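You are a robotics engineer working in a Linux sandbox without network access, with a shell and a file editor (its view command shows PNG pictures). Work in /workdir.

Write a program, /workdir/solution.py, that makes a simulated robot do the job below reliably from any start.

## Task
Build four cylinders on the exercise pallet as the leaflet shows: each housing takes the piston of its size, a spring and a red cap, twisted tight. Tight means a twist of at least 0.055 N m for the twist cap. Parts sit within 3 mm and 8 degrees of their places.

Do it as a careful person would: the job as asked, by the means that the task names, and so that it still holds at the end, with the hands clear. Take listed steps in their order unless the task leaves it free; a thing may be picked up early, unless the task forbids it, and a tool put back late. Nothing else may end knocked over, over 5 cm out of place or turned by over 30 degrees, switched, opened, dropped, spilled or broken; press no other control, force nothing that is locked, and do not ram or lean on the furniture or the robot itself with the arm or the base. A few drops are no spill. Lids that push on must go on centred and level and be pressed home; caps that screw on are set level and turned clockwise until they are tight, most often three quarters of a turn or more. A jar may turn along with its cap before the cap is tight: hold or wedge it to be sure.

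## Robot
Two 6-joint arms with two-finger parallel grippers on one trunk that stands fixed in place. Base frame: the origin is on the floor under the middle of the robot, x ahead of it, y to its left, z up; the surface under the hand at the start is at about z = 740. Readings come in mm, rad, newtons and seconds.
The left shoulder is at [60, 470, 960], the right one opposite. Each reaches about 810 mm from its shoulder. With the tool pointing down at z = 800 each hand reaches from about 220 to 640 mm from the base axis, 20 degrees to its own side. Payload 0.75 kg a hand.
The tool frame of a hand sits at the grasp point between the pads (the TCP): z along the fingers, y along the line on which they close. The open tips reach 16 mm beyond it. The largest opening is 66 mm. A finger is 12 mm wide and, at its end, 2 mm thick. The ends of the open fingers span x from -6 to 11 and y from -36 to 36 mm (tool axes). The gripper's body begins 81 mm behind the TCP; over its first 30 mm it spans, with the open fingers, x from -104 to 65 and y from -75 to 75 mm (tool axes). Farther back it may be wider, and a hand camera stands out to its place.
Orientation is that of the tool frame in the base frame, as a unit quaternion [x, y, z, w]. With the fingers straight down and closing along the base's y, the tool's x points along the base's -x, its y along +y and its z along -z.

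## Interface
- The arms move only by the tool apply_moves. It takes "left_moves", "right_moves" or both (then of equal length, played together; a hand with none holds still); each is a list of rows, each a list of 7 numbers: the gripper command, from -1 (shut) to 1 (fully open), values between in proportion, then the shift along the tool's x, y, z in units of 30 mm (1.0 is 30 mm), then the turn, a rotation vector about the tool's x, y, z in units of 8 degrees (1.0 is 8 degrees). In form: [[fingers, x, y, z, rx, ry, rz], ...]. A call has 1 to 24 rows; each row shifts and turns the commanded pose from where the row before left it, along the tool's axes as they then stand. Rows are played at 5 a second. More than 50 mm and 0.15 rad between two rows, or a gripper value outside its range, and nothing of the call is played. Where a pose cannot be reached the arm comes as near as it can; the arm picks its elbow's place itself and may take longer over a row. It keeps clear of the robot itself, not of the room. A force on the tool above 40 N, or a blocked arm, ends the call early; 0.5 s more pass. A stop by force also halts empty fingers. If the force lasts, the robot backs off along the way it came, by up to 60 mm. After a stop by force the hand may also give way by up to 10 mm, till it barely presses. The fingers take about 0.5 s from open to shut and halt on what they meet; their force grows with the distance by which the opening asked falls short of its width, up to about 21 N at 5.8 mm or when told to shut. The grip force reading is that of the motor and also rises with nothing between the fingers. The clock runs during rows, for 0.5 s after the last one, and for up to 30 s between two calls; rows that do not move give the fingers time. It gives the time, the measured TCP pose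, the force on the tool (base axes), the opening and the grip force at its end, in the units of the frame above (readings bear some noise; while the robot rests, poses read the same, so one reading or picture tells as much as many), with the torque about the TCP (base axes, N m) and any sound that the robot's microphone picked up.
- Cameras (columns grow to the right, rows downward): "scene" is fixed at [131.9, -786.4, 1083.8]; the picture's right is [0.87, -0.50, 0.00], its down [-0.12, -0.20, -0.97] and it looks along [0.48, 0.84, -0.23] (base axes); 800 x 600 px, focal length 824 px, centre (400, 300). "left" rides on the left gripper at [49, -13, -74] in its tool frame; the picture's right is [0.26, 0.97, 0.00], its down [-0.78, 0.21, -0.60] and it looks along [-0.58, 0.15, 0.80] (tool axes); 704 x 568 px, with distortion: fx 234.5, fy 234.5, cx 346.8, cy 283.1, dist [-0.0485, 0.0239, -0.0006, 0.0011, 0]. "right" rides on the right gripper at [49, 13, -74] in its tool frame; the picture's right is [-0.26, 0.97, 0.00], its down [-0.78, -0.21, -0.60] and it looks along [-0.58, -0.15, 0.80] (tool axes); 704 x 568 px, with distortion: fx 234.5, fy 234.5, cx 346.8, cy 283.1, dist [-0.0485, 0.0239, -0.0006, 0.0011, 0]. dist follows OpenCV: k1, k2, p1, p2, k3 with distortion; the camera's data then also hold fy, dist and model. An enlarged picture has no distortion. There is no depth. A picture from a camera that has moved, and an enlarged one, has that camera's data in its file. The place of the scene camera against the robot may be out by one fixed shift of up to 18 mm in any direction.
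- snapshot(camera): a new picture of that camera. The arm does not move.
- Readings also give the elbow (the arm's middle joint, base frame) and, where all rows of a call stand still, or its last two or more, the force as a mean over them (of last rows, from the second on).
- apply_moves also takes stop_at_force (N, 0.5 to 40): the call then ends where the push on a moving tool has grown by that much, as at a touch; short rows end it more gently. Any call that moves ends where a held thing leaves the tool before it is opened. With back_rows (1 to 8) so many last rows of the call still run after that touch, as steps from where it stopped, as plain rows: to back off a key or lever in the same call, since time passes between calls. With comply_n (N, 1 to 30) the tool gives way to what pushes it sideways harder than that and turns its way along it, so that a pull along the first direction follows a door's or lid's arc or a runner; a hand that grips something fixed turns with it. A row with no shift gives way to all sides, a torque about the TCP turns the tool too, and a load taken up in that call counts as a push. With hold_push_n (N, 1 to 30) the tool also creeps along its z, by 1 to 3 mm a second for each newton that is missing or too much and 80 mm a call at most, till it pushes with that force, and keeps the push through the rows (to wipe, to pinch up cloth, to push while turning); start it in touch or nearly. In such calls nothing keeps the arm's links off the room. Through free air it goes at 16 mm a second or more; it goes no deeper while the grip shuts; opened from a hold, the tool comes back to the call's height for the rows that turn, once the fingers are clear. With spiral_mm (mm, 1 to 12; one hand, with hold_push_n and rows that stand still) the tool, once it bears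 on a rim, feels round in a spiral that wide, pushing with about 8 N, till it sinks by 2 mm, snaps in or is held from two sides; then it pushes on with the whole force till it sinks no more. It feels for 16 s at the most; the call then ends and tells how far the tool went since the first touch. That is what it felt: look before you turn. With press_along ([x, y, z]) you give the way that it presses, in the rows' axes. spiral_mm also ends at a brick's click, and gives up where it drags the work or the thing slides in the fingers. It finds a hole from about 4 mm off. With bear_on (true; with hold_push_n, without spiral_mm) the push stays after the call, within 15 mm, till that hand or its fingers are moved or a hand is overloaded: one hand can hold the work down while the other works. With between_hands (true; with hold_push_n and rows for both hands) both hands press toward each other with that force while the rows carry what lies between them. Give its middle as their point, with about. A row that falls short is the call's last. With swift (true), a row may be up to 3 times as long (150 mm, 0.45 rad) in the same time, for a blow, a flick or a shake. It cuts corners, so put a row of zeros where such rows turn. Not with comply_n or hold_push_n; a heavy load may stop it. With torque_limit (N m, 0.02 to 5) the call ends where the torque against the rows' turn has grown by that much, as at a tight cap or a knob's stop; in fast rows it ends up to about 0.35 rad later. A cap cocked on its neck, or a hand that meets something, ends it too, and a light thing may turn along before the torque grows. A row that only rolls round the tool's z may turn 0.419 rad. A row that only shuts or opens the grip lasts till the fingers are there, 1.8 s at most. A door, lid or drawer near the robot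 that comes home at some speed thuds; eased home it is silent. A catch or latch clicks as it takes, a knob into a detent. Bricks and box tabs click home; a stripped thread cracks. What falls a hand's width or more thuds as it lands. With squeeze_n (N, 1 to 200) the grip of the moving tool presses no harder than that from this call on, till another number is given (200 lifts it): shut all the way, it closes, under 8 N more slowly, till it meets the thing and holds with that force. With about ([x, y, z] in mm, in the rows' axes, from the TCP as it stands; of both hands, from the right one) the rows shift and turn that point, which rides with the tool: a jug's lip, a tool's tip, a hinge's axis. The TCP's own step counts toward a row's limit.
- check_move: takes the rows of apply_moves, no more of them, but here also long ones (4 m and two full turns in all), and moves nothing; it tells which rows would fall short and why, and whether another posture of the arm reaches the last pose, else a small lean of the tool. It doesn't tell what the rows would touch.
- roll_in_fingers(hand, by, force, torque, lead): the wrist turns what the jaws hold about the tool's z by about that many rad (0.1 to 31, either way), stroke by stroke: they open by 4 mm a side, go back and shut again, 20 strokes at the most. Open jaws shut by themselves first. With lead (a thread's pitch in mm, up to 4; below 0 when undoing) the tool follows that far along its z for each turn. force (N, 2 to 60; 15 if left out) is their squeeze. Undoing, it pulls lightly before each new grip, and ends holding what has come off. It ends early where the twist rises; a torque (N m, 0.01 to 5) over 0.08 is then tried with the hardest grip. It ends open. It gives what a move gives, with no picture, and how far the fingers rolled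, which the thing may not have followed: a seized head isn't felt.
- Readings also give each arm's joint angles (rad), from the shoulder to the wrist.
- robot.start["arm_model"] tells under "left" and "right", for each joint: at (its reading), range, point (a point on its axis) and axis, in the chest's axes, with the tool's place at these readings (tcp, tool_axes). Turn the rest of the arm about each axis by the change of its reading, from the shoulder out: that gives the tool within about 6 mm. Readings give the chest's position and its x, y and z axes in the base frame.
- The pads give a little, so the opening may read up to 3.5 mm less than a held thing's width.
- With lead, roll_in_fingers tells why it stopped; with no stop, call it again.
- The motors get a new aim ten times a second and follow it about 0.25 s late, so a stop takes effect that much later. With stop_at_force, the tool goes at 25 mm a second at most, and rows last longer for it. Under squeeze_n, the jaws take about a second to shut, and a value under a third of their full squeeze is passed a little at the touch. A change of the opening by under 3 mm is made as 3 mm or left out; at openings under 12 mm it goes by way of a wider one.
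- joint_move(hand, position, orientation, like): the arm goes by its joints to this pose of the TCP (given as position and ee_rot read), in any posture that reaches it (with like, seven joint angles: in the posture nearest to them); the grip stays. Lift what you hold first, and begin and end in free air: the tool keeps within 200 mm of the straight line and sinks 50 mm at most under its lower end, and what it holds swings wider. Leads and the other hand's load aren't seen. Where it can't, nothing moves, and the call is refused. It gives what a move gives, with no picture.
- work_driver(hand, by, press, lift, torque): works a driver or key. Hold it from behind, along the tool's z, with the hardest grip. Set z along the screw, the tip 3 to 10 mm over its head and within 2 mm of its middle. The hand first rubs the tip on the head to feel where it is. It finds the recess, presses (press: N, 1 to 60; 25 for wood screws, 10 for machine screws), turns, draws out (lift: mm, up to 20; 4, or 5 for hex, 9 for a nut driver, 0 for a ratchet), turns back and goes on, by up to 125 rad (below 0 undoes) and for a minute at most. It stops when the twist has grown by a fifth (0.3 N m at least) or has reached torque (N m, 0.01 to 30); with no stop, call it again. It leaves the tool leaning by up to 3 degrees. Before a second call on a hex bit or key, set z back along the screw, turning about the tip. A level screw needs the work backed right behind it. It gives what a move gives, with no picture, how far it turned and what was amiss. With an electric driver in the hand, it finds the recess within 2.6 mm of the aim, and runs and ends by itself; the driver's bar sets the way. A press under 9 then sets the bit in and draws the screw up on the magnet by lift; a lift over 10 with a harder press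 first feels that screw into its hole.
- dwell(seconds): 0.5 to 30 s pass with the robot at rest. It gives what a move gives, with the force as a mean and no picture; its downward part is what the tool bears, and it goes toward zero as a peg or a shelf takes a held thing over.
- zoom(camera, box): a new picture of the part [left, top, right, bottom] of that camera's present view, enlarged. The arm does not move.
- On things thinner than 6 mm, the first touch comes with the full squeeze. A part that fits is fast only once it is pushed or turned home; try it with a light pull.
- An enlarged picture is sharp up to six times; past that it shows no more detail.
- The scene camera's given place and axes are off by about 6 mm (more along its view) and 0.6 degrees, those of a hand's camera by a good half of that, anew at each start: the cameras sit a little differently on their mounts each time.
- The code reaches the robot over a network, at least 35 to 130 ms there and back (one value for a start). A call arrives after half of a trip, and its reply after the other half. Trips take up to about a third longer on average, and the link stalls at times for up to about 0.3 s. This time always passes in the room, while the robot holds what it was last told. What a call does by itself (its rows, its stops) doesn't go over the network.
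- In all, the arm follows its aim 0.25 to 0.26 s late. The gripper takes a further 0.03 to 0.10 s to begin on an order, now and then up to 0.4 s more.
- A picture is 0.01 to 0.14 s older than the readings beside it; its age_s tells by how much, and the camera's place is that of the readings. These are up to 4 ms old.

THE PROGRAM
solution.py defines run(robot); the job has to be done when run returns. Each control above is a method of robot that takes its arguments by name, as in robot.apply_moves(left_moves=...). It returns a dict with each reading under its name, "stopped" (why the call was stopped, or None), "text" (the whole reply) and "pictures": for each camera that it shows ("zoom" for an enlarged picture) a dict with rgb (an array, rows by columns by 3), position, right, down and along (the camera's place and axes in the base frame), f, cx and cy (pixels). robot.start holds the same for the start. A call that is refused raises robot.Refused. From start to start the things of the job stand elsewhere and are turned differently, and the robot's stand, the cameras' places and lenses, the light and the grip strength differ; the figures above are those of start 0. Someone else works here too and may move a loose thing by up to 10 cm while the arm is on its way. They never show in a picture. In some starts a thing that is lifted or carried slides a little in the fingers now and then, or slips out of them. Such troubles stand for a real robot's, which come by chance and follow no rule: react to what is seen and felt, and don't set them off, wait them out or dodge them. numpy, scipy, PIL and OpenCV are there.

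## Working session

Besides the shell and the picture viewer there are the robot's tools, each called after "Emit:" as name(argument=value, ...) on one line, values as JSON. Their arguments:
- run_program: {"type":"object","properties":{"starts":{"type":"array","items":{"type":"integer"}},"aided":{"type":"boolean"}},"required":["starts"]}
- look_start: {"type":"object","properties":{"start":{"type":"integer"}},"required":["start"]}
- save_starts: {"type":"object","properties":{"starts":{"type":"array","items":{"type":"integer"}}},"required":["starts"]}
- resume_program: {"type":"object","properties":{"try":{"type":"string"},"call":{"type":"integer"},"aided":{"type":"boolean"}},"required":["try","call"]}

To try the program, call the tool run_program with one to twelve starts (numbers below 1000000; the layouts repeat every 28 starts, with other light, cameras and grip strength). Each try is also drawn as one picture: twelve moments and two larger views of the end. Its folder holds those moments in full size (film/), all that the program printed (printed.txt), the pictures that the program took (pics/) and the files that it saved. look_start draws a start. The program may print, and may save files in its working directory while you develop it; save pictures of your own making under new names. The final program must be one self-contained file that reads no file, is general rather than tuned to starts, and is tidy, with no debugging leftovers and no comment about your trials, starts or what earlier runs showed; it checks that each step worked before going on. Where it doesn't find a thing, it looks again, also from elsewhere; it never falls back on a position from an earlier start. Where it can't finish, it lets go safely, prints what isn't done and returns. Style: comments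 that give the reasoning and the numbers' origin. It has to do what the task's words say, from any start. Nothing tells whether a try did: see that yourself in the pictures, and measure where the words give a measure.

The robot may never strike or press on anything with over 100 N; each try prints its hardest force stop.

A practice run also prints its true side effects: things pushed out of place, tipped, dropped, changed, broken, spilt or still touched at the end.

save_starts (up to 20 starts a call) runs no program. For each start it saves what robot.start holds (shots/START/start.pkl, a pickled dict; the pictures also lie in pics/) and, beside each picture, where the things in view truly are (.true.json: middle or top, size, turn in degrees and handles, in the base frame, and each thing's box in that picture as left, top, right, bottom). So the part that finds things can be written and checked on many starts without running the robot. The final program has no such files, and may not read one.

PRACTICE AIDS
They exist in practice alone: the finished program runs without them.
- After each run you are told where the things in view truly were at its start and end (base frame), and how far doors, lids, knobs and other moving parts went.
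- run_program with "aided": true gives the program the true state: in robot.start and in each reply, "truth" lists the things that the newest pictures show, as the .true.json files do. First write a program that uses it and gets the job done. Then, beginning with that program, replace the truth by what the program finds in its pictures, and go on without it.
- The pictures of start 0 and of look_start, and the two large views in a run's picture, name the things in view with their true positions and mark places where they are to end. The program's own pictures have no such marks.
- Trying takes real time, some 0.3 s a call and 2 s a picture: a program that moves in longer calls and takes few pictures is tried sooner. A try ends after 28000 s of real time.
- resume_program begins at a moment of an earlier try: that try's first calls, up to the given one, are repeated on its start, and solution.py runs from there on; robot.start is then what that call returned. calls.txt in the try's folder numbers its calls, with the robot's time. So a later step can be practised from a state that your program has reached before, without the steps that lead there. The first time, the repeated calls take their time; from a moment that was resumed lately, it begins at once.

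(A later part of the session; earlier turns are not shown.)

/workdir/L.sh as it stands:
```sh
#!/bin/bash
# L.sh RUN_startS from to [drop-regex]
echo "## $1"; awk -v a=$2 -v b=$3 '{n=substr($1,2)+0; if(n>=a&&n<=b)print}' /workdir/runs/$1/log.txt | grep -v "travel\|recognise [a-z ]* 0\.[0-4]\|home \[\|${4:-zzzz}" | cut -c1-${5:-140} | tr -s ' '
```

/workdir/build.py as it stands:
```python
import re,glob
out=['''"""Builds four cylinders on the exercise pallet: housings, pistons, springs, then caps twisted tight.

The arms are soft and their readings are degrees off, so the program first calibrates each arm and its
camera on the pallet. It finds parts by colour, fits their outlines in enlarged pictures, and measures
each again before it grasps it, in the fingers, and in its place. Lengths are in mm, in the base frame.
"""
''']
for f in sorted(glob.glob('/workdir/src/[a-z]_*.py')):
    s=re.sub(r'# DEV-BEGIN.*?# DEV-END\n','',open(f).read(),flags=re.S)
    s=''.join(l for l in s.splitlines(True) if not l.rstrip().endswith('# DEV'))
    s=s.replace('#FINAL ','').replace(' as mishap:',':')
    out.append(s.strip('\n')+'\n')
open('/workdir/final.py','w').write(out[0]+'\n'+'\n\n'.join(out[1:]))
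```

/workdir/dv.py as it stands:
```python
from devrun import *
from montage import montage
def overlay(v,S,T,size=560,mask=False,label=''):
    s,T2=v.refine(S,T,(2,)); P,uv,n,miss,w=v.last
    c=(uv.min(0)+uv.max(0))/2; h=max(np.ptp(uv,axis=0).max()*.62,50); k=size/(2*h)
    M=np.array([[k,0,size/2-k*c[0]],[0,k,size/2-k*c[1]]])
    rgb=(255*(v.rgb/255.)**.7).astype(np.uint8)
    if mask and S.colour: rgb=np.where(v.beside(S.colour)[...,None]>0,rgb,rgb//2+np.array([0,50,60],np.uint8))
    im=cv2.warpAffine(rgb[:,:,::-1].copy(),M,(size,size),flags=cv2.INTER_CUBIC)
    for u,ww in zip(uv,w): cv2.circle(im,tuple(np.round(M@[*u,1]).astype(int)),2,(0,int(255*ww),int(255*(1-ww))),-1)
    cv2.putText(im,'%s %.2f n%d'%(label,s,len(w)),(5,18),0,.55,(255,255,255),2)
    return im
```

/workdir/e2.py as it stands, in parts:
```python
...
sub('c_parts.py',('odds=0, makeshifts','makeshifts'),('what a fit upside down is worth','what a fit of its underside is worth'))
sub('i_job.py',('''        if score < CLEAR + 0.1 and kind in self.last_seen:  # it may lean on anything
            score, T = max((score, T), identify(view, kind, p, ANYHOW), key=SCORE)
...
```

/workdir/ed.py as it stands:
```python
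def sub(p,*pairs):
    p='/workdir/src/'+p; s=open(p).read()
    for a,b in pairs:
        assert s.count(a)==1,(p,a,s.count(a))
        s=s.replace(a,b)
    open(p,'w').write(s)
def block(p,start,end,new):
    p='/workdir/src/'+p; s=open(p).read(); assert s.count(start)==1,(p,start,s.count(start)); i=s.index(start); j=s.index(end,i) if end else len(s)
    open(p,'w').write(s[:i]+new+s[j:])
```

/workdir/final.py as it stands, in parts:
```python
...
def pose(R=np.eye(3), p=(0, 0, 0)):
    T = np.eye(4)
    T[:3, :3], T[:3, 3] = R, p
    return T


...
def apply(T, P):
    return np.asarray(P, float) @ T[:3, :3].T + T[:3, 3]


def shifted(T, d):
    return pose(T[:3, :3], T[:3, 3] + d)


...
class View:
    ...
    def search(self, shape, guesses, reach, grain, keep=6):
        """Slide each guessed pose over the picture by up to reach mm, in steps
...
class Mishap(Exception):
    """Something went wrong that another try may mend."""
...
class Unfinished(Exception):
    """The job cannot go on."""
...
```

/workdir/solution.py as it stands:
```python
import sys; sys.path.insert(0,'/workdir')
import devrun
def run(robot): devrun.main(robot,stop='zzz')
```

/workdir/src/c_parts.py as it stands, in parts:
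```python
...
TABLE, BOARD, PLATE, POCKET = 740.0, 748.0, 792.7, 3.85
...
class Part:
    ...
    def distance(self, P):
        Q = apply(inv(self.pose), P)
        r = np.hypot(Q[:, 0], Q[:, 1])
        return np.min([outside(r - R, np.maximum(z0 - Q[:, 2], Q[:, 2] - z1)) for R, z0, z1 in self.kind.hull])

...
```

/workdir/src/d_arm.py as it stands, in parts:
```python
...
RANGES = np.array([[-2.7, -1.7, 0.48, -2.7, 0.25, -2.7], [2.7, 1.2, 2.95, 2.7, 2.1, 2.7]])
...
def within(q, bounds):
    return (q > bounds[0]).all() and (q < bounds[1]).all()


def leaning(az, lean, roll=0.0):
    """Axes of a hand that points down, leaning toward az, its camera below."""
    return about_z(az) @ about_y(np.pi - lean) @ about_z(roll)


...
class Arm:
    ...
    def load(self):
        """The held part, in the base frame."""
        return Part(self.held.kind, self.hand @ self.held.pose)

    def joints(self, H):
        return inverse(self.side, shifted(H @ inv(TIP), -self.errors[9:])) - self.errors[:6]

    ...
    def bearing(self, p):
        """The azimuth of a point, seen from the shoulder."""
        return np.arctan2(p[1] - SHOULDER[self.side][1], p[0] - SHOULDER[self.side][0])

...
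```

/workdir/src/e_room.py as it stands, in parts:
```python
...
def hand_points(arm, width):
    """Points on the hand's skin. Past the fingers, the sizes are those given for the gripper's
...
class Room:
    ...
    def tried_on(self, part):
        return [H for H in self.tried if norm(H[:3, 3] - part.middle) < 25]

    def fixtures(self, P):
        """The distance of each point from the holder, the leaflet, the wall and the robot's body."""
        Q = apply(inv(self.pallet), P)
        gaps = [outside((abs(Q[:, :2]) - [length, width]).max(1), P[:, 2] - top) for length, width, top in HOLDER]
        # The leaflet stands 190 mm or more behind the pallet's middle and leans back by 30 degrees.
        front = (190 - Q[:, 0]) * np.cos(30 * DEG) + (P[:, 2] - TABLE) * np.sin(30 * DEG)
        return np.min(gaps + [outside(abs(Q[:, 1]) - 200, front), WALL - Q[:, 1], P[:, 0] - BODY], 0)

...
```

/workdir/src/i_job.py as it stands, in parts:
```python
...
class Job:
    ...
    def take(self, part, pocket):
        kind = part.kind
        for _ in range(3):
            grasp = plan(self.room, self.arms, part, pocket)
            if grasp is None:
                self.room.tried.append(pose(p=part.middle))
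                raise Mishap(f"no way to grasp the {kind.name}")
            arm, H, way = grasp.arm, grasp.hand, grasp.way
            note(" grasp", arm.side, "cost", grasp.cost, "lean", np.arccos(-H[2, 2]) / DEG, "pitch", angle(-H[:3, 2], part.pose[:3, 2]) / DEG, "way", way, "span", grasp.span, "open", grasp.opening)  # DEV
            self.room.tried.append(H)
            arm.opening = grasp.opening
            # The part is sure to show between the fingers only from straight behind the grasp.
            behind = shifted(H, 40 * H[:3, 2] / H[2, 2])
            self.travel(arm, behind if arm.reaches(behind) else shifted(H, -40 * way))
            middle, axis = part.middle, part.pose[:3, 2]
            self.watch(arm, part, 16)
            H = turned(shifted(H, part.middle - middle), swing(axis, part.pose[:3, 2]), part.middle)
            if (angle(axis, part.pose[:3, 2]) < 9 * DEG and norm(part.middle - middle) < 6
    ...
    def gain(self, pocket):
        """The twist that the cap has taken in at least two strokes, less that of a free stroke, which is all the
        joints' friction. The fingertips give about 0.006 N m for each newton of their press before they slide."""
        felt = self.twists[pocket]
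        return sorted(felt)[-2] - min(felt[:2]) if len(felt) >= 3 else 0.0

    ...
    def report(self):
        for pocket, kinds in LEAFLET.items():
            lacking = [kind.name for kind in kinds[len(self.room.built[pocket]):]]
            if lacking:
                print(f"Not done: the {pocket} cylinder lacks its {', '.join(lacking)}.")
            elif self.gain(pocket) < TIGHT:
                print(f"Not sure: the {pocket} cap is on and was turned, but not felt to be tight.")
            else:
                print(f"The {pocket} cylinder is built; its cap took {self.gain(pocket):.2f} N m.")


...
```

```bash
cd /workdir && cat > t114.py <<'E'
from dv import *
import d_arm
job=load('079_start426/ck_2_near_right.pkl'); room=job.room; room.loose=[]; room.tried=[]
print(room.pallet[:3,3])
R2=RANGES.copy(); R2[0,2]=0.36; R2[1,1]=1.21
def opts(p,w):
    out=[]
    for arm in job.arms:
        b=arm.bearing(p)
        for da,lean,roll in itertools.product(range(-24,25,6),range(40,64,2),list(range(-50,51,10))+list(range(130,231,10))):
            H=pose(leaning(b+da*DEG,lean*DEG,roll*DEG),p)
            P=apply(H,hand_points(arm,w)); up=TABLE+2.2-P[:120,2].min(); H=shifted(H,UP*up); P=P+UP*up
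            if P[:,2].min()<TABLE-1.5 or not within(arm.joints(H),R2): continue
            c=min(room.fixtures(P).min(),*[q.distance(P) for q in room.parts])
            if c>-1: out.append((c,arm.side[0],da,lean,roll,H[2,3]-TABLE))
    return out
for x in (645,667,690):
    for y in range(-50,100,20):
        o=opts(np.array([x,y,746.]),0)
        print(x,y,len(o),*[('%.0f'%v if isinstance(v,float) else v) for v in (max(o) if o else ())],flush=True)
E
timeout 500 python3 t114.py
```

```text
[516.1  36.1 792.7]
645 -50 472 11 r 24 52 -10 6
645 -30 90 5 r 12 50 30 6
645 -10 0
645 10 0
645 30 0
645 50 0
645 70 37 2 l -24 40 200 6
645 90 365 7 l -24 46 -30 6
667 -50 0
667 -30 0
667 -10 0
667 10 0
667 30 0
667 50 0
667 70 5 3 l -18 50 50 6
667 90 254 16 l -24 46 230 5
690 -50 0
690 -30 0
690 -10 0
690 10 0
690 30 0
690 50 0
690 70 0
690 90 6 10 l -12 52 230 6
```

```bash
cd /workdir && ./L.sh 079_start408 140 200 "lower\|housing\|recognise [^b]" 130 | head -30; grep "home \[" runs/079_start408/log.txt | awk '{n=substr($1,2)+0; if(n>=148&&n<=173)print}' | tr -s ' ' | tr '\n' ' '; echo; grep twist runs/079_start413/log.txt | tail -9 | cut -c1-120
```

```text
## 079_start408
#142 held 0.72 slid [ 0.1 -0. -0.1] swung 0.16 pitch 16.09 w 38.60 y -0.18
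#142 down [0.7 0.2 1.8] spare 1.14 tilt [ 4.7 -0.3]
#145 ===== 1 far left t 203 real 273
#150 recognise brass piston 0.77 [685.7 438.3 743.6] tilt 100.08 low 737.25 out True
#150 grasp left cost 29.33 lean 9.92 pitch 110.00 way [ 0.2 0. -1. ] span 8.50 open 24.50
#152 watch brass piston 0.63 moved [ 1.8 -1.3 -1.8] tilt 100.08 low 738.19
#161 watch brass piston 0.49 moved [ 0.8 0.1 -1.2] tilt 100.95 low 737.64
#161 MISHAP the hand did not get to the brass piston
#166 recognise brass piston 0.78 [686.9 438.4 744.3] tilt 100.08 low 737.94 out True
#166 grasp left cost 37.37 lean 30.00 pitch 110.60 way [ 0.6 0.2 -1. ] span 25 open 41
#168 watch brass piston 0.70 moved [-0.5 -0.7 -2.3] tilt 100.47 low 737.65
#172 watch brass piston 0.62 moved [ 0.3 -1.5 -1.1] tilt 100.26 low 737.88
#173 shut miss [1.5 0.1 0.2] w 2.90
#173 MISHAP the fingers did not close on the brass piston
#178 recognise brass piston 0.79 [702.2 442.6 745.4] tilt 101.08 low 738.89 out True
#178 grasp left cost 33.87 lean 38.00 pitch 103.46 way [ 0.6 0.2 -1. ] span 25 open 41
#181 watch brass piston 0.63 moved [-2.1 -1. -2.9] tilt 100.08 low 736.98
#185 watch brass piston 0.58 moved [ 0.2 -1. -2.3] tilt 100.08 low 736.73
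#186 shut miss [ 0.3 0.6 -0.6] w 23.20
#190 held 0.69 slid [ 0.3 -0.7 -0.1] swung 2.19 pitch 103.10 w 23.20 y -5.43
#194 set down 2.09 tilt 100.69
#199 recognise brass piston 0.69 [337. 39.4 745.8] tilt 100.08 low 739.44 out True
#199 grasp left cost 20.31 lean 35.08 pitch 65.00 way [ 0.5 -0.4 -1. ] span 8.50 open 24.50
#154 home [ 3.3 -1.8 10. ] #155 home [-2.1 -1.7 -4.9] #156 home [-1.7 2.9 -5. ] #157 home [-2.6 0.2 -2.5] #158 home [ 3.6 0.2 11.8] #159 home [-1.5 0.1 -4.9] #160 home [-1.6 -0.8 -5.1] #171 home [0.9 0. 0.2] 
#588   twist right lean 35.00 rows 6 daz 0 F [ 2.8  4.5 23.6] [8.6]
#598   twist right lean 35.00 rows 6 daz 0 F [ 3.2  2.9 23.1] [ 8.6 12.4]
#607   twist right lean 35.00 rows 6 daz 0 F [ 2.8  2.1 23.6] [ 8.6 12.4 12.7]
#616   twist right lean 35.00 rows 6 daz 0 F [ 2.8  1.7 24.8] [ 8.6 12.4 12.7 15.2]
#624   twist right lean 35.00 rows 6 daz 0 F [ 1.5  0.8 24.8] [ 8.6 12.4 12.7 15.2 14.1]
#634   twist right lean 35.00 rows 6 daz 0 F [ 3.6  3.7 23.3] [ 8.6 12.4 12.7 15.2 14.1 11. ]
#666   twist right lean 20.00 rows 6 daz 0 F [ 5.2  5.9 20.9] [3.5]
#675   twist right lean 20.00 rows 6 daz 0 F [-3.1 -5.2 24.2] [ 3.5 13.9]
#683   twist right lean 20.00 rows 6 daz 0 F [ 1.2  0.6 24.7] [ 3.5 13.9 11.3]
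```

```bash
cd /workdir && python3 - <<'E'
from ed import *
sub('i_job.py',
("""                self.room.tried.append(pose(p=part.middle))
                raise Mishap(f"no way to grasp the {kind.name}")
""","""                self.room.tried.append(pose(p=part.middle))
                if len(self.room.tried_on(part)) > 6:  # each time it was measured anew, and others of its kind came first
                    raise Unfinished(f"a {kind.name} lies where neither hand can reach it")
                raise Mishap(f"no way to grasp the {kind.name}")
"""),
("""                print(f"Not sure: the {pocket} cap is on and was turned, but not felt to be tight.")
""","""                print(f"Not sure: the {pocket} cap is on, but was felt to take only {self.gain(pocket):.3f} N m.")
"""),
("its cap took {self.gain(pocket):.2f} N m.","its cap took {self.gain(pocket):.3f} N m."))
E
cat > t115.py <<'E'
import glob,re,numpy as np,collections
D=collections.defaultdict(list)
for f in sorted(glob.glob('runs/0[67]*_start*/log.txt')):
    if int(f[5:8])<66: continue
    pk=None; last=None
    for l in open(f):
        m=re.search(r'===== 3 (\w+ \w+)',l)
        if m: pk=m[1]; Fs=[]
        m=re.search(r'twist (\w+) lean ([\d.]+).*F \[(.*?)\] \[(.*)\]',l)
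        if m: last=(m[1],[float(x) for x in m[4].split()]); Fs.append([float(x) for x in m[3].split()])
        if 'GAIN' in l and last and len(last[1])==len(Fs): D[pk,last[0]].append((last[1],Fs,f[5:17])); last=None
for k,v in sorted(D.items()):
    a=np.array([x[0][:3] for x in v]); print(k,len(v),'mean',a.mean(0).round(1),'sd',a.std(0).round(1),'min',a.min(0),'max',a.max(0))
    F=np.array([x[1][0] for x in v]); A=np.c_[np.ones(len(v)),F]; c=np.linalg.lstsq(A,a[:,0],rcond=None)[0]; print('    fit',c.round(2),(a[:,0]-A@c).std().round(1))
    for x in v:
        if len(x[0])>4: print('     ',x[0],x[2])
E
python3 t115.py
```

```text
('far left', 'left') 42 mean [ 2.2 12.4 12.6] sd [6.7 7.1 7.6] min [-24.6 -16.1 -18.4] max [11.8 21.6 23.7]
    fit [ 2.3  -0.16 -0.18 -0.01] 6.7
      [10.3, 16.9, 12.1, 12.2, 13.2, 13.3] 067_start347
      [2.7, 5.9, 3.7, 5.6, 5.8, 7.3] 071_start357
      [8.6, 7.0, 5.9, 4.2, 4.1, 9.7] 071_start398
('far right', 'left') 4 mean [ 2.9 10.  11.1] sd [7.5 4.  4.2] min [-7.   4.   4.4] max [14.  15.2 15.6]
    fit [229.14 -29.01 -35.14 -10.4 ] 0.0
      [14.0, 9.3, 15.6, 12.2, 13.0, 10.6] 071_start353
('far right', 'right') 38 mean [ 5.  12.1 13.7] sd [ 9.2 10.1 11. ] min [-32.2 -28.2 -29.9] max [35.6 38.5 45.5]
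    fit [-20.37  -1.09   1.92   1.09] 8.8
      [9.7, 13.1, 13.5, 9.9, 18.7, 13.9] 066_start347
      [15.0, 17.2, 18.2, 14.8, 15.1, 20.1] 066_start349
      [-32.2, -28.2, -29.9, -34.9, -36.1, -37.1] 067_start347
      [9.5, 10.6, 12.2, 20.7, 21.5] 067_start348
      [35.6, 38.5, 45.5, 40.0, 39.3, 34.9] 067_start352
      [2.1, 8.0, 3.4, 8.4, 4.0, 10.9] 071_start354
      [-1.0, 1.9, 5.7, 4.6, 6.9] 071_start370
      [3.1, 6.8, -2.8, 11.3, 9.0, 4.8] 071_start376
('near left', 'left') 1 mean [ 6.  15.3 19.2] sd [0. 0. 0.] min [ 6.  15.3 19.2] max [ 6.  15.3 19.2]
    fit [ 0.01  0.01 -0.02  0.25] 0.0
('near left', 'right') 40 mean [ 4.1 14.2 13.5] sd [9.  8.6 8.3] min [-31.6 -19.2 -18.8] max [37.  34.9 39.6]
    fit [ 0.63  1.45 -1.12  0.12] 8.9
      [22.5, 29.1, 27.8, 25.1, 25.0, 26.9] 067_start341
      [5.7, 8.7, 16.0, 5.6, 16.1] 067_start349
      [37.0, 34.9, 39.6, 39.4, 43.5, 38.5] 067_start352
      [1.7, 3.8, 7.4, 10.8, 10.5] 071_start354
      [5.2, 7.8, 13.1, -0.6, 4.7, 10.4] 071_start357
      [2.2, 9.7, 6.9, 7.8, 3.6, -6.5] 071_start370
      [8.6, 12.4, 12.7, 15.2, 14.1, 11.0] 079_start413
('near right', 'left') 1 mean [ 2.3 15.2 21.6] sd [0. 0. 0.] min [ 2.3 15.2 21.6] max [ 2.3 15.2 21.6]
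    fit [ 0.   -0.02  0.02  0.07] 0.0
('near right', 'right') 40 mean [ 3.1 14.9 15.4] sd [4.9 5.7 6.4] min [-14.9  -1.1  -3.2] max [16.  29.5 28. ]
    fit [15.54  0.64 -0.73 -0.53] 4.8
      [9.8, 10.1, 15.6, 7.5, 17.1, 13.2] 066_start341
      [8.0, 10.8, 6.3, 8.6, 12.5, 11.5] 071_start353
```

```bash
cd /workdir && python3 build.py && python3 unused.py; cp final.py solution.py && cp final.py sol_080.py && cp -r src src_bak_080 && wc -l solution.py && sed -n 1,30p solution.py && grep -n -i "trial\|earlier\|DEV\|debug\|\brun \|\bruns\b\|start [0-9]\|layout\|open(\|note(\|show(" solution.py | cut -c1-170; awk 'length>140' solution.py | wc -l; python3 -m pyflakes solution.py 2>&1 | head
```

```text
unused def run
unused local hides {'eye'}
max line 135 0
[]
1910 solution.py
"""Builds four cylinders on the exercise pallet: housings, pistons, springs, then caps twisted tight.

The arms are soft and their readings are degrees off, so the program first calibrates each arm and its
camera on the pallet. It finds parts by colour, fits their outlines in enlarged pictures, and measures
each again before it grasps it, in the fingers, and in its place. Lengths are in mm, in the base frame.
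"""

import itertools
from contextlib import suppress
from dataclasses import dataclass
from functools import cache
from operator import itemgetter

import cv2
import numpy as np
from numpy.lib.stride_tricks import sliding_window_view
from scipy.optimize import least_squares
from scipy.spatial import ConvexHull
from scipy.spatial.transform import Rotation

# ---------------------------------------------------------------- geometry

UP = np.array([0.0, 0.0, 1.0])
DEG = np.pi / 180
norm = np.linalg.norm
SCORE = itemgetter(0)  # fits and options are tuples that begin with their score or cost


def unit(v):
    v = np.asarray(v, float)
1789:        20 degrees: a fresh cap still runs free there (its stop is at 45), and shoulder and elbow have yet
0
python3.13: No module named pyflakes
```

Emit:
run_program(starts=[430,431,432,433,435,437,438,439,440,443,446,447])

```text
start 430: the program ran to its end; ended at 1004 s after 658 calls; force stops 0; side effects: none; picture: runs/080_start430/film.png
truly, at the start (base frame, mm): narrow housing middle [665.0, 344.0, 758.0], turned -164.0 degrees; narrow piston middle [465.0, 447.0, 752.0], turned 110.0 degrees; piston spring middle [486.0, -193.0, 756.0], turned 89.0 degrees; wide housing middle [460.0, 190.0, 760.0], turned -4.0 degrees; wide piston middle [502.0, 430.0, 760.0], turned -147.0 degrees; piston spring middle [662.0, -102.0, 756.0], turned 60.0 degrees; wide housing middle [567.0, 420.0, 760.0], turned 88.0 degrees; wide piston middle [471.0, 324.0, 760.0], turned -98.0 degrees; piston spring middle [427.0, -337.0, 748.0], turned -57.0 degrees; wide housing middle [596.0, 218.0, 760.0], turned 26.0 degrees; wide piston middle [530.0, 224.0, 760.0], turned 98.0 degrees; piston spring middle [439.0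, -257.0, 748.0], turned -12.0 degrees; twist cap middle [612.0, -134.0, 762.0], turned -90.0 degrees; twist cap middle [613.0, -204.0, 762.0], turned -65.0 degrees; twist cap middle [613.0, -274.0, 762.0], turned -40.0 degrees; twist cap middle [613.0, -343.0, 762.0], turned -15.0 degrees
truly, at the end (base frame, mm): narrow housing middle [576.0, 68.0, 801.0], turned 144.0 degrees; narrow piston middle [577.0, 68.0, 804.0], turned -159.0 degrees; wide housing middle [576.0, 1.0, 801.0], turned 91.0 degrees; wide piston middle [465.0, 2.0, 804.0], turned 120.0 degrees; wide housing middle [465.0, 2.0, 801.0], turned 26.0 degrees; wide piston middle [465.0, 71.0, 804.0], turned -137.0 degrees; wide housing middle [465.0, 71.0, 801.0], turned -16.0 degrees; wide piston middle [576.0, 1.0, 804.0], turned -4.0 degrees; twist cap middle [576.0, 68.0, 814.0], turned -128.0 degrees; twist cap middle [576.0, 1.0, 814.0], turned -77.0 degrees; twist cap middle [465.0, 71.0, 814.0], turned -38.0 degrees; twist cap middle [465.0, 2.0, 814.0], turned -39.0 degrees; hose plug middle [498.0, -422.0, 746.0], turned -90.0 degrees; hose plug middle [498.0, -458.0, 746.0], turned 90.0 degrees; housing board middle [555.0, 295.0, 744.0], turned -90.0 degrees; hose plug middle [498.0, -487.0, 746.0], turned -90.0 degrees
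The far left cylinder is built; its cap took 0.091 N m.
The far right cylinder is built; its cap took 0.184 N m.
The near left cylinder is built; its cap took 0.099 N m.
The near right cylinder is built; its cap took 0.104 N m.

start 431: the program ran to its end; ended at 969 s after 677 calls; force stops 0; side effects: none; picture: runs/080_start431/film.png
truly, at the start (base frame, mm): narrow housing middle [676.0, 430.0, 758.0], turned 180.0 degrees; narrow piston middle [438.0, 276.0, 746.0], turned 123.0 degrees; piston spring middle [540.0, -290.0, 756.0], turned 137.0 degrees; wide housing middle [460.0, 219.0, 759.0], turned 76.0 degrees; wide piston middle [627.0, 186.0, 760.0], turned 122.0 degrees; piston spring middle [535.0, -229.0, 756.0], turned 6.0 degrees; wide housing middle [634.0, 365.0, 760.0], turned 83.0 degrees; wide piston middle [524.0, 284.0, 760.0], turned 151.0 degrees; piston spring middle [416.0, -289.0, 748.0], turned -61.0 degrees; wide housing middle [623.0, 276.0, 760.0], turned -4.0 degrees; wide piston middle [524.0, 326.0, 760.0], turned 113.0 degrees; piston spring middle [478.0, -207.0, 756.0], turned 24.0 degrees; twist cap middle [610.0, -126.0, 762.0], turned -90.0 degrees; twist cap middle [610.0, -195.0, 762.0], turned -65.0 degrees; twist cap middle [610.0, -265.0, 762.0], turned -40.0 degrees; twist cap middle [610.0, -335.0, 762.0], turned -15.0 degrees
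truly, at the end (base frame, mm): narrow housing middle [576.0, 67.0, 801.0], turned 135.0 degrees; narrow piston middle [576.0, 67.0, 804.0], turned 124.0 degrees; wide housing middle [575.0, 0.0, 801.0], turned -161.0 degrees; wide piston middle [466.0, 69.0, 804.0], turned 99.0 degrees; wide housing middle [465.0, 0.0, 801.0], turned 31.0 degrees; wide piston middle [576.0, -1.0, 804.0], turned 40.0 degrees; wide housing middle [465.0, 69.0, 801.0], turned -38.0 degrees; wide piston middle [465.0, 0.0, 804.0], turned 91.0 degrees; twist cap middle [576.0, 67.0, 814.0], turned -90.0 degrees; twist cap middle [575.0, 0.0, 814.0], turned -133.0 degrees; twist cap middle [465.0, 69.0, 814.0], turned -81.0 degrees; twist cap middle [465.0, 0.0, 814.0], turned -57.0 degrees; hose plug middle [498.0, -422.0, 746.0], turned -90.0 degrees; hose plug middle [498.0, -487.0, 746.0], turned -90.0 degrees; housing board middle [565.0, 300.0, 744.0], turned -90.0 degrees; hose plug middle [498.0, 492.0, 746.0], turned 90.0 degrees
The far left cylinder is built; its cap took 0.081 N m.
The far right cylinder is built; its cap took 0.078 N m.
The near left cylinder is built; its cap took 0.068 N m.
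The near right cylinder is built; its cap took 0.072 N m.

start 432: the program ran to its end; ended at 1148 s after 746 calls; force stops 0; side effects: none; picture: runs/080_start432/film.png
truly, at the start (base frame, mm): narrow housing middle [471.0, 285.0, 760.0], turned 147.0 degrees; narrow piston middle [677.0, 161.0, 746.0], turned 117.0 degrees; piston spring middle [670.0, -173.0, 756.0], turned -35.0 degrees; wide housing middle [638.0, 411.0, 760.0], turned 146.0 degrees; wide piston middle [477.0, 227.0, 760.0], turned 90.0 degrees; piston spring middle [562.0, -393.0, 747.0], turned 1.0 degrees; wide housing middle [544.0, 395.0, 760.0], turned -60.0 degrees; wide piston middle [469.0, 377.0, 760.0], turned -80.0 degrees; piston spring middle [456.0, -226.0, 748.0], turned -31.0 degrees; wide housing middle [579.0, 259.0, 760.0], turned 131.0 degrees; wide piston middle [623.0, 315.0, 760.0], turned -92.0 degrees; piston spring middle [530.0, -214.0, 756.0], turned -113.0 degrees; twist cap middle [617.0, -134.0, 762.0], turned -91.0 degrees; twist cap middle [615.0, -204.0, 762.0], turned -66.0 degrees; twist cap middle [614.0, -273.0, 762.0], turned -41.0 degrees; twist cap middle [612.0, -343.0, 762.0], turned -16.0 degrees
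truly, at the end (base frame, mm): narrow housing middle [577.0, 68.0, 801.0], turned -111.0 degrees; wide housing middle [576.0, 1.0, 801.0], turned 33.0 degrees; piston spring middle [465.0, 2.0, 804.0], turned 153.0 degrees; wide housing middle [465.0, 2.0, 801.0], turned -106.0 degrees; wide housing middle [465.0, 69.0, 801.0], turned 107.0 degrees; wide piston middle [465.0, 1.0, 804.0], turned -135.0 degrees; twist cap middle [577.0, 68.0, 814.0], turned -128.0 degrees; twist cap middle [576.0, 1.0, 814.0], turned -86.0 degrees; twist cap middle [465.0, 69.0, 814.0], turned -35.0 degrees; twist cap middle [465.0, 2.0, 814.0], turned -41.0 degrees; hose plug middle [498.0, -422.0, 746.0], turned -90.0 degrees; hose plug middle [498.0, 492.0, 746.0], turned 90.0 degrees; housing board middle [559.0, 280.0, 744.0], turned -92.0 degrees; cap board middle [574.0, -234.0, 753.0], turned -91.0 degrees; hose plug middle [498.0, 528.0, 746.0], turned -90.0 degrees; hose plug middle [498.0, 557.0, 746.0], turned 90.0 degrees
The far left cylinder is built; its cap took 0.152 N m.
The far right cylinder is built; its cap took 0.104 N m.
The near left cylinder is built; its cap took 0.092 N m.
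The near right cylinder is built; its cap took 0.134 N m.

start 433: the program ran to its end; ended at 1104 s after 741 calls; force stops 0; side effects: none; picture: runs/080_start433/film.png
truly, at the start (base frame, mm): narrow housing middle [459.0, 402.0, 759.0], turned 164.0 degrees; narrow piston middle [548.0, 295.0, 760.0], turned 121.0 degrees; piston spring middle [544.0, -328.0, 756.0], turned -101.0 degrees; wide housing middle [470.0, 289.0, 760.0], turned 165.0 degrees; wide piston middle [522.0, 370.0, 760.0], turned -130.0 degrees; piston spring middle [663.0, -151.0, 756.0], turned -155.0 degrees; wide housing middle [617.0, 433.0, 760.0], turned 94.0 degrees; wide piston middle [511.0, 234.0, 760.0], turned -169.0 degrees; piston spring middle [470.0, -308.0, 756.0], turned -164.0 degrees; wide housing middle [593.0, 204.0, 760.0], turned 173.0 degrees; wide piston middle [434.0, 238.0, 747.0], turned 96.0 degrees; piston spring middle [470.0, -244.0, 756.0], turned 142.0 degrees; twist cap middle [610.0, -131.0, 762.0], turned -89.0 degrees; twist cap middle [611.0, -200.0, 762.0], turned -64.0 degrees; twist cap middle [612.0, -270.0, 762.0], turned -39.0 degrees; twist cap middle [613.0, -339.0, 762.0], turned -14.0 degrees
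truly, at the end (base frame, mm): narrow housing middle [576.0, 68.0, 801.0], turned -113.0 degrees; narrow piston middle [576.0, 68.0, 804.0], turned 45.0 degrees; wide housing middle [576.0, 1.0, 801.0], turned -79.0 degrees; wide piston middle [466.0, 2.0, 804.0], turned 163.0 degrees; wide housing middle [465.0, 1.0, 801.0], turned 39.0 degrees; wide housing middle [465.0, 69.0, 801.0], turned 131.0 degrees; twist cap middle [576.0, 68.0, 814.0], turned -101.0 degrees; twist cap middle [576.0, 1.0, 814.0], turned -73.0 degrees; twist cap middle [465.0, 69.0, 814.0], turned -37.0 degrees; twist cap middle [465.0, 1.0, 814.0], turned -31.0 degrees; hose plug middle [498.0, -422.0, 746.0], turned -90.0 degrees; hose plug middle [498.0, 492.0, 746.0], turned 90.0 degrees; housing board middle [565.0, 300.0, 744.0], turned -90.0 degrees; hose plug middle [498.0, 528.0, 746.0], turned -90.0 degrees; cap board middle [568.0, -234.0, 753.0], turned -89.0 degrees; hose plug middle [498.0, 557.0, 746.0], turned 90.0 degrees
The far left cylinder is built; its cap took 0.083 N m.
The far right cylinder is built; its cap took 0.114 N m.
The near left cylinder is built; its cap took 0.117 N m.
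The near right cylinder is built; its cap took 0.131 N m.

start 435: the program ran to its end; ended at 1223 s after 766 calls; force stops 0; side effects: none; picture: runs/080_start435/film.png
truly, at the start (base frame, mm): narrow housing middle [640.0, 268.0, 760.0], turned 87.0 degrees; narrow piston middle [553.0, 278.0, 760.0], turned -25.0 degrees; piston spring middle [463.0, -393.0, 747.0], turned 175.0 degrees; wide housing middle [460.0, 388.0, 759.0], turned 180.0 degrees; wide piston middle [434.0, 433.0, 747.0], turned 109.0 degrees; piston spring middle [552.0, -350.0, 756.0], turned 163.0 degrees; wide housing middle [608.0, 344.0, 760.0], turned 4.0 degrees; wide piston middle [551.0, 467.0, 747.0], turned 7.0 degrees; piston spring middle [466.0, -292.0, 756.0], turned -150.0 degrees; wide housing middle [533.0, 222.0, 760.0], turned 15.0 degrees; wide piston middle [482.0, 198.0, 760.0], turned 84.0 degrees; piston spring middle [519.0, -282.0, 756.0], turned -142.0 degrees; twist cap middle [604.0, -123.0, 762.0], turned -89.0 degrees; twist cap middle [605.0, -193.0, 762.0], turned -64.0 degrees; twist cap middle [606.0, -262.0, 762.0], turned -39.0 degrees; twist cap middle [608.0, -332.0, 762.0], turned -14.0 degrees
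truly, at the end (base frame, mm): narrow housing middle [577.0, 68.0, 801.0], turned 56.0 degrees; narrow piston middle [577.0, 68.0, 804.0], turned -82.0 degrees; piston spring middle [466.0, 3.0, 804.0], turned -176.0 degrees; wide housing middle [576.0, 1.0, 801.0], turned 45.0 degrees; wide piston middle [465.0, 70.0, 804.0], turned 93.0 degrees; piston spring middle [466.0, 71.0, 804.0], turned 176.0 degrees; wide housing middle [465.0, 2.0, 801.0], turned -55.0 degrees; wide piston middle [466.0, 2.0, 804.0], turned 78.0 degrees; wide housing middle [465.0, 70.0, 801.0], turned -7.0 degrees; wide piston middle [577.0, 1.0, 804.0], turned 8.0 degrees; piston spring middle [577.0, 1.0, 804.0], turned -166.0 degrees; twist cap middle [465.0, 70.0, 814.0], turned -135.0 degrees; twist cap middle [576.0, 1.0, 814.0], turned -128.0 degrees; twist cap middle [577.0, 68.0, 814.0], turned 43.0 degrees; twist cap middle [465.0, 2.0, 814.0], turned -33.0 degrees; hose plug middle [498.0, -422.0, 746.0], turned -90.0 degrees
The far left cylinder is built; its cap took 0.069 N m.
The far right cylinder is built; its cap took 0.122 N m.
The near left cylinder is built; its cap took 0.102 N m.
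The near right cylinder is built; its cap took 0.119 N m.

start 437: the program ran to its end; ended at 1099 s after 716 calls; force stops 0; side effects: none; picture: runs/080_start437/film.png
truly, at the start (base frame, mm): narrow housing middle [634.0, 345.0, 760.0], turned -45.0 degrees; narrow piston middle [482.0, 318.0, 760.0], turned -82.0 degrees; piston spring middle [481.0, -115.0, 756.0], turned 17.0 degrees; wide housing middle [664.0, 236.0, 760.0], turned -171.0 degrees; wide piston middle [525.0, 482.0, 760.0], turned -93.0 degrees; piston spring middle [680.0, -275.0, 747.0], turned -90.0 degrees; wide housing middle [637.0, 436.0, 760.0], turned -42.0 degrees; wide piston middle [593.0, 280.0, 760.0], turned -134.0 degrees; piston spring middle [497.0, -209.0, 756.0], turned 129.0 degrees; wide housing middle [453.0, 386.0, 758.0], turned 128.0 degrees; wide piston middle [474.0, 466.0, 760.0], turned 62.0 degrees; piston spring middle [445.0, -297.0, 747.0], turned 91.0 degrees; twist cap middle [610.0, -76.0, 762.0], turned -90.0 degrees; twist cap middle [610.0, -145.0, 762.0], turned -65.0 degrees; twist cap middle [610.0, -215.0, 762.0], turned -40.0 degrees; twist cap middle [610.0, -284.0, 762.0], turned -15.0 degrees
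truly, at the end (base frame, mm): narrow housing middle [576.0, 118.0, 801.0], turned -85.0 degrees; wide housing middle [575.0, 49.0, 801.0], turned 170.0 degrees; wide piston middle [465.0, 51.0, 804.0], turned -130.0 degrees; wide housing middle [465.0, 51.0, 801.0], turned -81.0 degrees; wide housing middle [465.0, 118.0, 801.0], turned -126.0 degrees; twist cap middle [576.0, 118.0, 814.0], turned -97.0 degrees; twist cap middle [575.0, 49.0, 814.0], turned -59.0 degrees; twist cap middle [465.0, 118.0, 814.0], turned -130.0 degrees; twist cap middle [465.0, 51.0, 814.0], turned -11.0 degrees; hose plug middle [498.0, -372.0, 746.0], turned -90.0 degrees; hose plug middle [498.0, -408.0, 746.0], turned 90.0 degrees; hose plug middle [498.0, -437.0, 746.0], turned -90.0 degrees; hose plug middle [498.0, -473.0, 746.0], turned 90.0 degrees; housing board middle [565.0, 350.0, 744.0], turned -88.0 degrees; hose plug middle [498.0, 542.0, 746.0], turned 90.0 degrees; air hose middle [601.0, -390.0, 743.0]
The far left cylinder is built; its cap took 0.115 N m.
The far right cylinder is built; its cap took 0.125 N m.
The near left cylinder is built; its cap took 0.089 N m.
The near right cylinder is built; its cap took 0.173 N m.

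start 438: the program ran to its end; ended at 1095 s after 712 calls; force stops 0; side effects: none; picture: runs/080_start438/film.png
truly, at the start (base frame, mm): narrow housing middle [502.0, 360.0, 760.0], turned -46.0 degrees; narrow piston middle [594.0, 382.0, 760.0], turned 28.0 degrees; piston spring middle [472.0, -170.0, 756.0], turned 125.0 degrees; wide housing middle [477.0, 448.0, 759.0], turned -90.0 degrees; wide piston middle [517.0, 229.0, 760.0], turned 136.0 degrees; piston spring middle [527.0, -140.0, 756.0], turned 163.0 degrees; wide housing middle [570.0, 445.0, 759.0], turned -40.0 degrees; wide piston middle [646.0, 233.0, 760.0], turned 85.0 degrees; piston spring middle [502.0, -296.0, 756.0], turned 71.0 degrees; wide housing middle [456.0, 274.0, 758.0], turned -93.0 degrees; wide piston middle [613.0, 163.0, 760.0], turned 82.0 degrees; piston spring middle [499.0, -259.0, 756.0], turned 171.0 degrees; twist cap middle [612.0, -133.0, 762.0], turned -93.0 degrees; twist cap middle [608.0, -203.0, 762.0], turned -68.0 degrees; twist cap middle [604.0, -272.0, 762.0], turned -43.0 degrees; twist cap middle [601.0, -342.0, 762.0], turned -18.0 degrees
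truly, at the end (base frame, mm): narrow housing middle [576.0, 68.0, 801.0], turned -118.0 degrees; wide housing middle [576.0, 1.0, 801.0], turned 122.0 degrees; wide housing middle [465.0, 1.0, 801.0], turned 171.0 degrees; wide piston middle [465.0, 0.0, 804.0], turned 50.0 degrees; wide housing middle [465.0, 68.0, 801.0], turned 24.0 degrees; wide piston middle [465.0, 68.0, 804.0], turned 37.0 degrees; piston spring middle [465.0, 0.0, 804.0], turned -176.0 degrees; twist cap middle [576.0, 68.0, 814.0], turned -78.0 degrees; twist cap middle [576.0, 1.0, 814.0], turned -103.0 degrees; twist cap middle [465.0, 68.0, 814.0], turned 25.0 degrees; twist cap middle [465.0, 1.0, 814.0], turned -37.0 degrees; hose plug middle [498.0, -422.0, 746.0], turned -90.0 degrees; hose plug middle [498.0, -458.0, 746.0], turned 90.0 degrees; hose plug middle [498.0, -487.0, 746.0], turned -90.0 degrees; housing board middle [565.0, 300.0, 744.0], turned -90.0 degrees; hose plug middle [498.0, -523.0, 746.0], turned 90.0 degrees
The far left cylinder is built; its cap took 0.110 N m.
The far right cylinder is built; its cap took 0.068 N m.
The near left cylinder is built; its cap took 0.119 N m.
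The near right cylinder is built; its cap took 0.092 N m.

start 439: the program ran to its end; ended at 1242 s after 755 calls; force stops 0; side effects: none; picture: runs/080_start439/film.png
truly, at the start (base frame, mm): narrow housing middle [677.0, 424.0, 758.0], turned 78.0 degrees; narrow piston middle [575.0, 334.0, 760.0], turned 157.0 degrees; piston spring middle [537.0, -163.0, 756.0], turned -171.0 degrees; wide housing middle [471.0, 260.0, 760.0], turned 130.0 degrees; wide piston middle [611.0, 395.0, 760.0], turned 62.0 degrees; piston spring middle [525.0, -195.0, 756.0], turned -90.0 degrees; wide housing middle [578.0, 451.0, 758.0], turned -103.0 degrees; wide piston middle [646.0, 131.0, 747.0], turned -164.0 degrees; piston spring middle [431.0, -230.0, 748.0], turned 154.0 degrees; wide housing middle [624.0, 339.0, 760.0], turned -79.0 degrees; wide piston middle [472.0, 200.0, 760.0], turned -71.0 degrees; piston spring middle [492.0, -283.0, 756.0], turned 82.0 degrees; twist cap middle [610.0, -126.0, 762.0], turned -90.0 degrees; twist cap middle [610.0, -195.0, 762.0], turned -65.0 degrees; twist cap middle [610.0, -265.0, 762.0], turned -40.0 degrees; twist cap middle [610.0, -335.0, 762.0], turned -15.0 degrees
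truly, at the end (base frame, mm): narrow housing middle [576.0, 68.0, 801.0], turned 33.0 degrees; wide housing middle [576.0, 1.0, 801.0], turned -135.0 degrees; wide piston middle [465.0, 1.0, 804.0], turned 11.0 degrees; wide housing middle [465.0, 1.0, 801.0], turned 110.0 degrees; wide housing middle [465.0, 70.0, 801.0], turned -113.0 degrees; twist cap middle [576.0, 68.0, 814.0], turned -69.0 degrees; twist cap middle [576.0, 1.0, 814.0], turned -108.0 degrees; twist cap middle [465.0, 70.0, 814.0], turned -56.0 degrees; twist cap middle [465.0, 1.0, 814.0], turned -34.0 degrees; hose plug middle [498.0, -422.0, 746.0], turned -90.0 degrees; hose plug middle [498.0, 492.0, 746.0], turned 90.0 degrees; housing board middle [565.0, 300.0, 744.0], turned -90.0 degrees; cap board middle [567.0, -229.0, 753.0], turned -90.0 degrees; hose plug middle [498.0, 528.0, 746.0], turned -90.0 degrees; hose plug middle [498.0, 557.0, 746.0], turned 90.0 degrees; air hose middle [601.0, -440.0, 743.0]
The far left cylinder is built; its cap took 0.091 N m.
The far right cylinder is built; its cap took 0.120 N m.
The near left cylinder is built; its cap took 0.125 N m.
The near right cylinder is built; its cap took 0.081 N m.

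start 440: the program ran to its end; ended at 1107 s after 692 calls; force stops 0; side effects: none; picture: runs/080_start440/film.png
truly, at the start (base frame, mm): narrow housing middle [476.0, 233.0, 760.0], turned -29.0 degrees; narrow piston middle [538.0, 219.0, 760.0], turned -113.0 degrees; piston spring middle [493.0, -356.0, 756.0], turned 85.0 degrees; wide housing middle [629.0, 331.0, 760.0], turned -106.0 degrees; wide piston middle [602.0, 205.0, 760.0], turned 97.0 degrees; piston spring middle [559.0, -238.0, 756.0], turned 76.0 degrees; wide housing middle [519.0, 300.0, 760.0], turned 64.0 degrees; wide piston middle [509.0, 352.0, 760.0], turned 26.0 degrees; piston spring middle [518.0, -238.0, 756.0], turned 115.0 degrees; wide housing middle [601.0, 401.0, 760.0], turned -36.0 degrees; wide piston middle [475.0, 473.0, 747.0], turned 169.0 degrees; piston spring middle [409.0, -239.0, 748.0], turned -122.0 degrees; twist cap middle [623.0, -131.0, 762.0], turned -94.0 degrees; twist cap middle [618.0, -200.0, 762.0], turned -69.0 degrees; twist cap middle [614.0, -270.0, 762.0], turned -44.0 degrees; twist cap middle [609.0, -339.0, 762.0], turned -19.0 degrees
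truly, at the end (base frame, mm): narrow housing middle [577.0, 68.0, 801.0], turned 92.0 degrees; narrow piston middle [577.0, 68.0, 804.0], turned -99.0 degrees; wide housing middle [576.0, 1.0, 801.0], turned 160.0 degrees; wide piston middle [577.0, 1.0, 804.0], turned 21.0 degrees; piston spring middle [577.0, 69.0, 804.0], turned 114.0 degrees; wide housing middle [465.0, 68.0, 801.0], turned 45.0 degrees; wide piston middle [465.0, 69.0, 804.0], turned -7.0 degrees; wide housing middle [465.0, 2.0, 801.0], turned -81.0 degrees; wide piston middle [464.0, 2.0, 804.0], turned -125.0 degrees; twist cap middle [577.0, 68.0, 814.0], turned -59.0 degrees; twist cap middle [576.0, 1.0, 814.0], turned -77.0 degrees; twist cap middle [465.0, 68.0, 814.0], turned -73.0 degrees; twist cap middle [465.0, 2.0, 814.0], turned -41.0 degrees; hose plug middle [498.0, -422.0, 746.0], turned -90.0 degrees; hose plug middle [498.0, -458.0, 746.0], turned 90.0 degrees; hose plug middle [498.0, 492.0, 746.0], turned 90.0 degrees
The far left cylinder is built; its cap took 0.154 N m.
The far right cylinder is built; its cap took 0.077 N m.
The near left cylinder is built; its cap took 0.128 N m.
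The near right cylinder is built; its cap took 0.108 N m.

start 443: the program ran to its end; ended at 1258 s after 766 calls; force stops 0; side effects: none; picture: runs/080_start443/film.png
truly, at the start (base frame, mm): narrow housing middle [546.0, 386.0, 760.0], turned -140.0 degrees; piston spring middle [531.0, -138.0, 756.0], turned 134.0 degrees; wide housing middle [615.0, 407.0, 760.0], turned -127.0 degrees; wide piston middle [676.0, 330.0, 755.0], turned -132.0 degrees; piston spring middle [539.0, -245.0, 756.0], turned 10.0 degrees; wide housing middle [454.0, 367.0, 758.0], turned -90.0 degrees; wide piston middle [517.0, 186.0, 760.0], turned -85.0 degrees; piston spring middle [395.0, -330.0, 748.0], turned 47.0 degrees; wide housing middle [455.0, 434.0, 758.0], turned 70.0 degrees; wide piston middle [489.0, 292.0, 760.0], turned -169.0 degrees; piston spring middle [481.0, -216.0, 756.0], turned 107.0 degrees; twist cap middle [610.0, -126.0, 762.0], turned -90.0 degrees; twist cap middle [610.0, -195.0, 762.0], turned -65.0 degrees; twist cap middle [610.0, -265.0, 762.0], turned -40.0 degrees; twist cap middle [610.0, -335.0, 762.0], turned -15.0 degrees; exercise pallet middle [520.0, 35.0, 772.0], turned -90.0 degrees
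truly, at the end (base frame, mm): wide housing middle [575.0, 1.0, 801.0], turned 104.0 degrees; wide piston middle [465.0, 1.0, 804.0], turned 173.0 degrees; wide housing middle [466.0, 69.0, 801.0], turned 25.0 degrees; wide housing middle [465.0, 1.0, 801.0], turned 154.0 degrees; twist cap middle [466.0, 69.0, 814.0], turned -37.0 degrees; twist cap middle [465.0, 1.0, 814.0], turned -33.0 degrees; hose plug middle [498.0, -422.0, 746.0], turned -90.0 degrees; hose plug middle [498.0, -458.0, 746.0], turned 90.0 degrees; hose plug middle [498.0, -487.0, 746.0], turned -90.0 degrees; hose plug middle [498.0, 492.0, 746.0], turned 90.0 degrees; housing board middle [565.0, 300.0, 744.0], turned -90.0 degrees; cap board middle [568.0, -230.0, 753.0], turned -90.0 degrees; hose plug middle [498.0, 528.0, 746.0], turned -90.0 degrees; hose plug middle [498.0, 557.0, 746.0], turned 90.0 degrees; air hose middle [601.0, -440.0, 743.0]; hose plug middle [498.0, 593.0, 746.0], turned -90.0 degrees
The far left cylinder is built; its cap took 0.114 N m.
Not sure: the far right cap is on, but was felt to take only 0.053 N m.
The near left cylinder is built; its cap took 0.106 N m.
The near right cylinder is built; its cap took 0.177 N m.

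start 446: the program ran to its end; ended at 906 s after 617 calls; force stops 0; side effects: none; picture: runs/080_start446/film.png
truly, at the start (base frame, mm): narrow housing middle [600.0, 300.0, 760.0], turned -179.0 degrees; narrow piston middle [486.0, 313.0, 760.0], turned 21.0 degrees; piston spring middle [540.0, -155.0, 756.0], turned 30.0 degrees; wide housing middle [600.0, 168.0, 760.0], turned 167.0 degrees; wide piston middle [478.0, 186.0, 760.0], turned -10.0 degrees; piston spring middle [560.0, -365.0, 756.0], turned 164.0 degrees; wide housing middle [631.0, 399.0, 760.0], turned 124.0 degrees; wide piston middle [472.0, 395.0, 760.0], turned -10.0 degrees; piston spring middle [489.0, -248.0, 756.0], turned -163.0 degrees; wide housing middle [459.0, 251.0, 759.0], turned 5.0 degrees; wide piston middle [551.0, 247.0, 760.0], turned 45.0 degrees; piston spring middle [420.0, -209.0, 748.0], turned 55.0 degrees; twist cap middle [610.0, -126.0, 762.0], turned -90.0 degrees; twist cap middle [610.0, -195.0, 762.0], turned -65.0 degrees; twist cap middle [610.0, -265.0, 762.0], turned -40.0 degrees; twist cap middle [610.0, -335.0, 762.0], turned -15.0 degrees
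truly, at the end (base frame, mm): narrow housing middle [576.0, 68.0, 801.0], turned 134.0 degrees; narrow piston middle [576.0, 68.0, 804.0], turned 123.0 degrees; wide housing middle [576.0, 1.0, 801.0], turned 115.0 degrees; wide piston middle [576.0, 1.0, 804.0], turned 74.0 degrees; wide housing middle [465.0, 1.0, 801.0], turned 79.0 degrees; wide piston middle [465.0, 2.0, 804.0], turned -8.0 degrees; wide housing middle [466.0, 69.0, 801.0], turned 133.0 degrees; wide piston middle [466.0, 70.0, 804.0], turned 26.0 degrees; twist cap middle [576.0, 68.0, 814.0], turned -66.0 degrees; twist cap middle [576.0, 1.0, 814.0], turned -175.0 degrees; twist cap middle [466.0, 69.0, 814.0], turned -78.0 degrees; twist cap middle [465.0, 1.0, 814.0], turned -38.0 degrees; hose plug middle [498.0, -422.0, 746.0], turned -90.0 degrees; hose plug middle [498.0, -458.0, 746.0], turned 90.0 degrees; hose plug middle [498.0, -487.0, 746.0], turned -90.0 degrees; hose plug middle [498.0, 492.0, 746.0], turned 90.0 degrees
The far left cylinder is built; its cap took 0.117 N m.
The far right cylinder is built; its cap took 0.124 N m.
The near left cylinder is built; its cap took 0.074 N m.
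The near right cylinder is built; its cap took 0.156 N m.

start 447: the program ran to its end; ended at 1064 s after 693 calls; force stops 0; side effects: none; picture: runs/080_start447/film.png
truly, at the start (base frame, mm): narrow housing middle [455.0, 193.0, 758.0], turned 67.0 degrees; narrow piston middle [596.0, 406.0, 760.0], turned -110.0 degrees; piston spring middle [464.0, -390.0, 747.0], turned 167.0 degrees; wide housing middle [610.0, 195.0, 760.0], turned -50.0 degrees; wide piston middle [496.0, 396.0, 760.0], turned 24.0 degrees; piston spring middle [554.0, -228.0, 756.0], turned -144.0 degrees; wide housing middle [461.0, 308.0, 760.0], turned -131.0 degrees; wide piston middle [559.0, 380.0, 760.0], turned -71.0 degrees; piston spring middle [481.0, -265.0, 756.0], turned 4.0 degrees; wide housing middle [540.0, 254.0, 760.0], turned -109.0 degrees; wide piston middle [453.0, 418.0, 755.0], turned 95.0 degrees; piston spring middle [397.0, -304.0, 748.0], turned -169.0 degrees; twist cap middle [626.0, -138.0, 762.0], turned -94.0 degrees; twist cap middle [622.0, -208.0, 762.0], turned -69.0 degrees; twist cap middle [617.0, -277.0, 762.0], turned -44.0 degrees; twist cap middle [613.0, -347.0, 762.0], turned -19.0 degrees
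truly, at the end (base frame, mm): narrow housing middle [576.0, 68.0, 801.0], turned -164.0 degrees; wide housing middle [577.0, 1.0, 801.0], turned -102.0 degrees; wide housing middle [465.0, 1.0, 801.0], turned -47.0 degrees; wide piston middle [466.0, 0.0, 804.0], turned -98.0 degrees; wide housing middle [466.0, 68.0, 801.0], turned -133.0 degrees; piston spring middle [467.0, 1.0, 804.0], turned -143.0 degrees; twist cap middle [577.0, 1.0, 814.0], turned -121.0 degrees; twist cap middle [466.0, 68.0, 814.0], turned -61.0 degrees; twist cap middle [465.0, 1.0, 814.0], turned -22.0 degrees; hose plug middle [498.0, -422.0, 746.0], turned -90.0 degrees; hose plug middle [498.0, -458.0, 746.0], turned 90.0 degrees; hose plug middle [498.0, -487.0, 746.0], turned -90.0 degrees; hose plug middle [498.0, 492.0, 746.0], turned 90.0 degrees; housing board middle [565.0, 300.0, 744.0], turned -90.0 degrees; hose plug middle [498.0, 528.0, 746.0], turned -90.0 degrees; cap board middle [576.0, -238.0, 753.0], turned -94.0 degrees
The far left cylinder is built; its cap took 0.122 N m.
The far right cylinder is built; its cap took 0.082 N m.
The near left cylinder is built; its cap took 0.151 N m.
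The near right cylinder is built; its cap took 0.140 N m.
```

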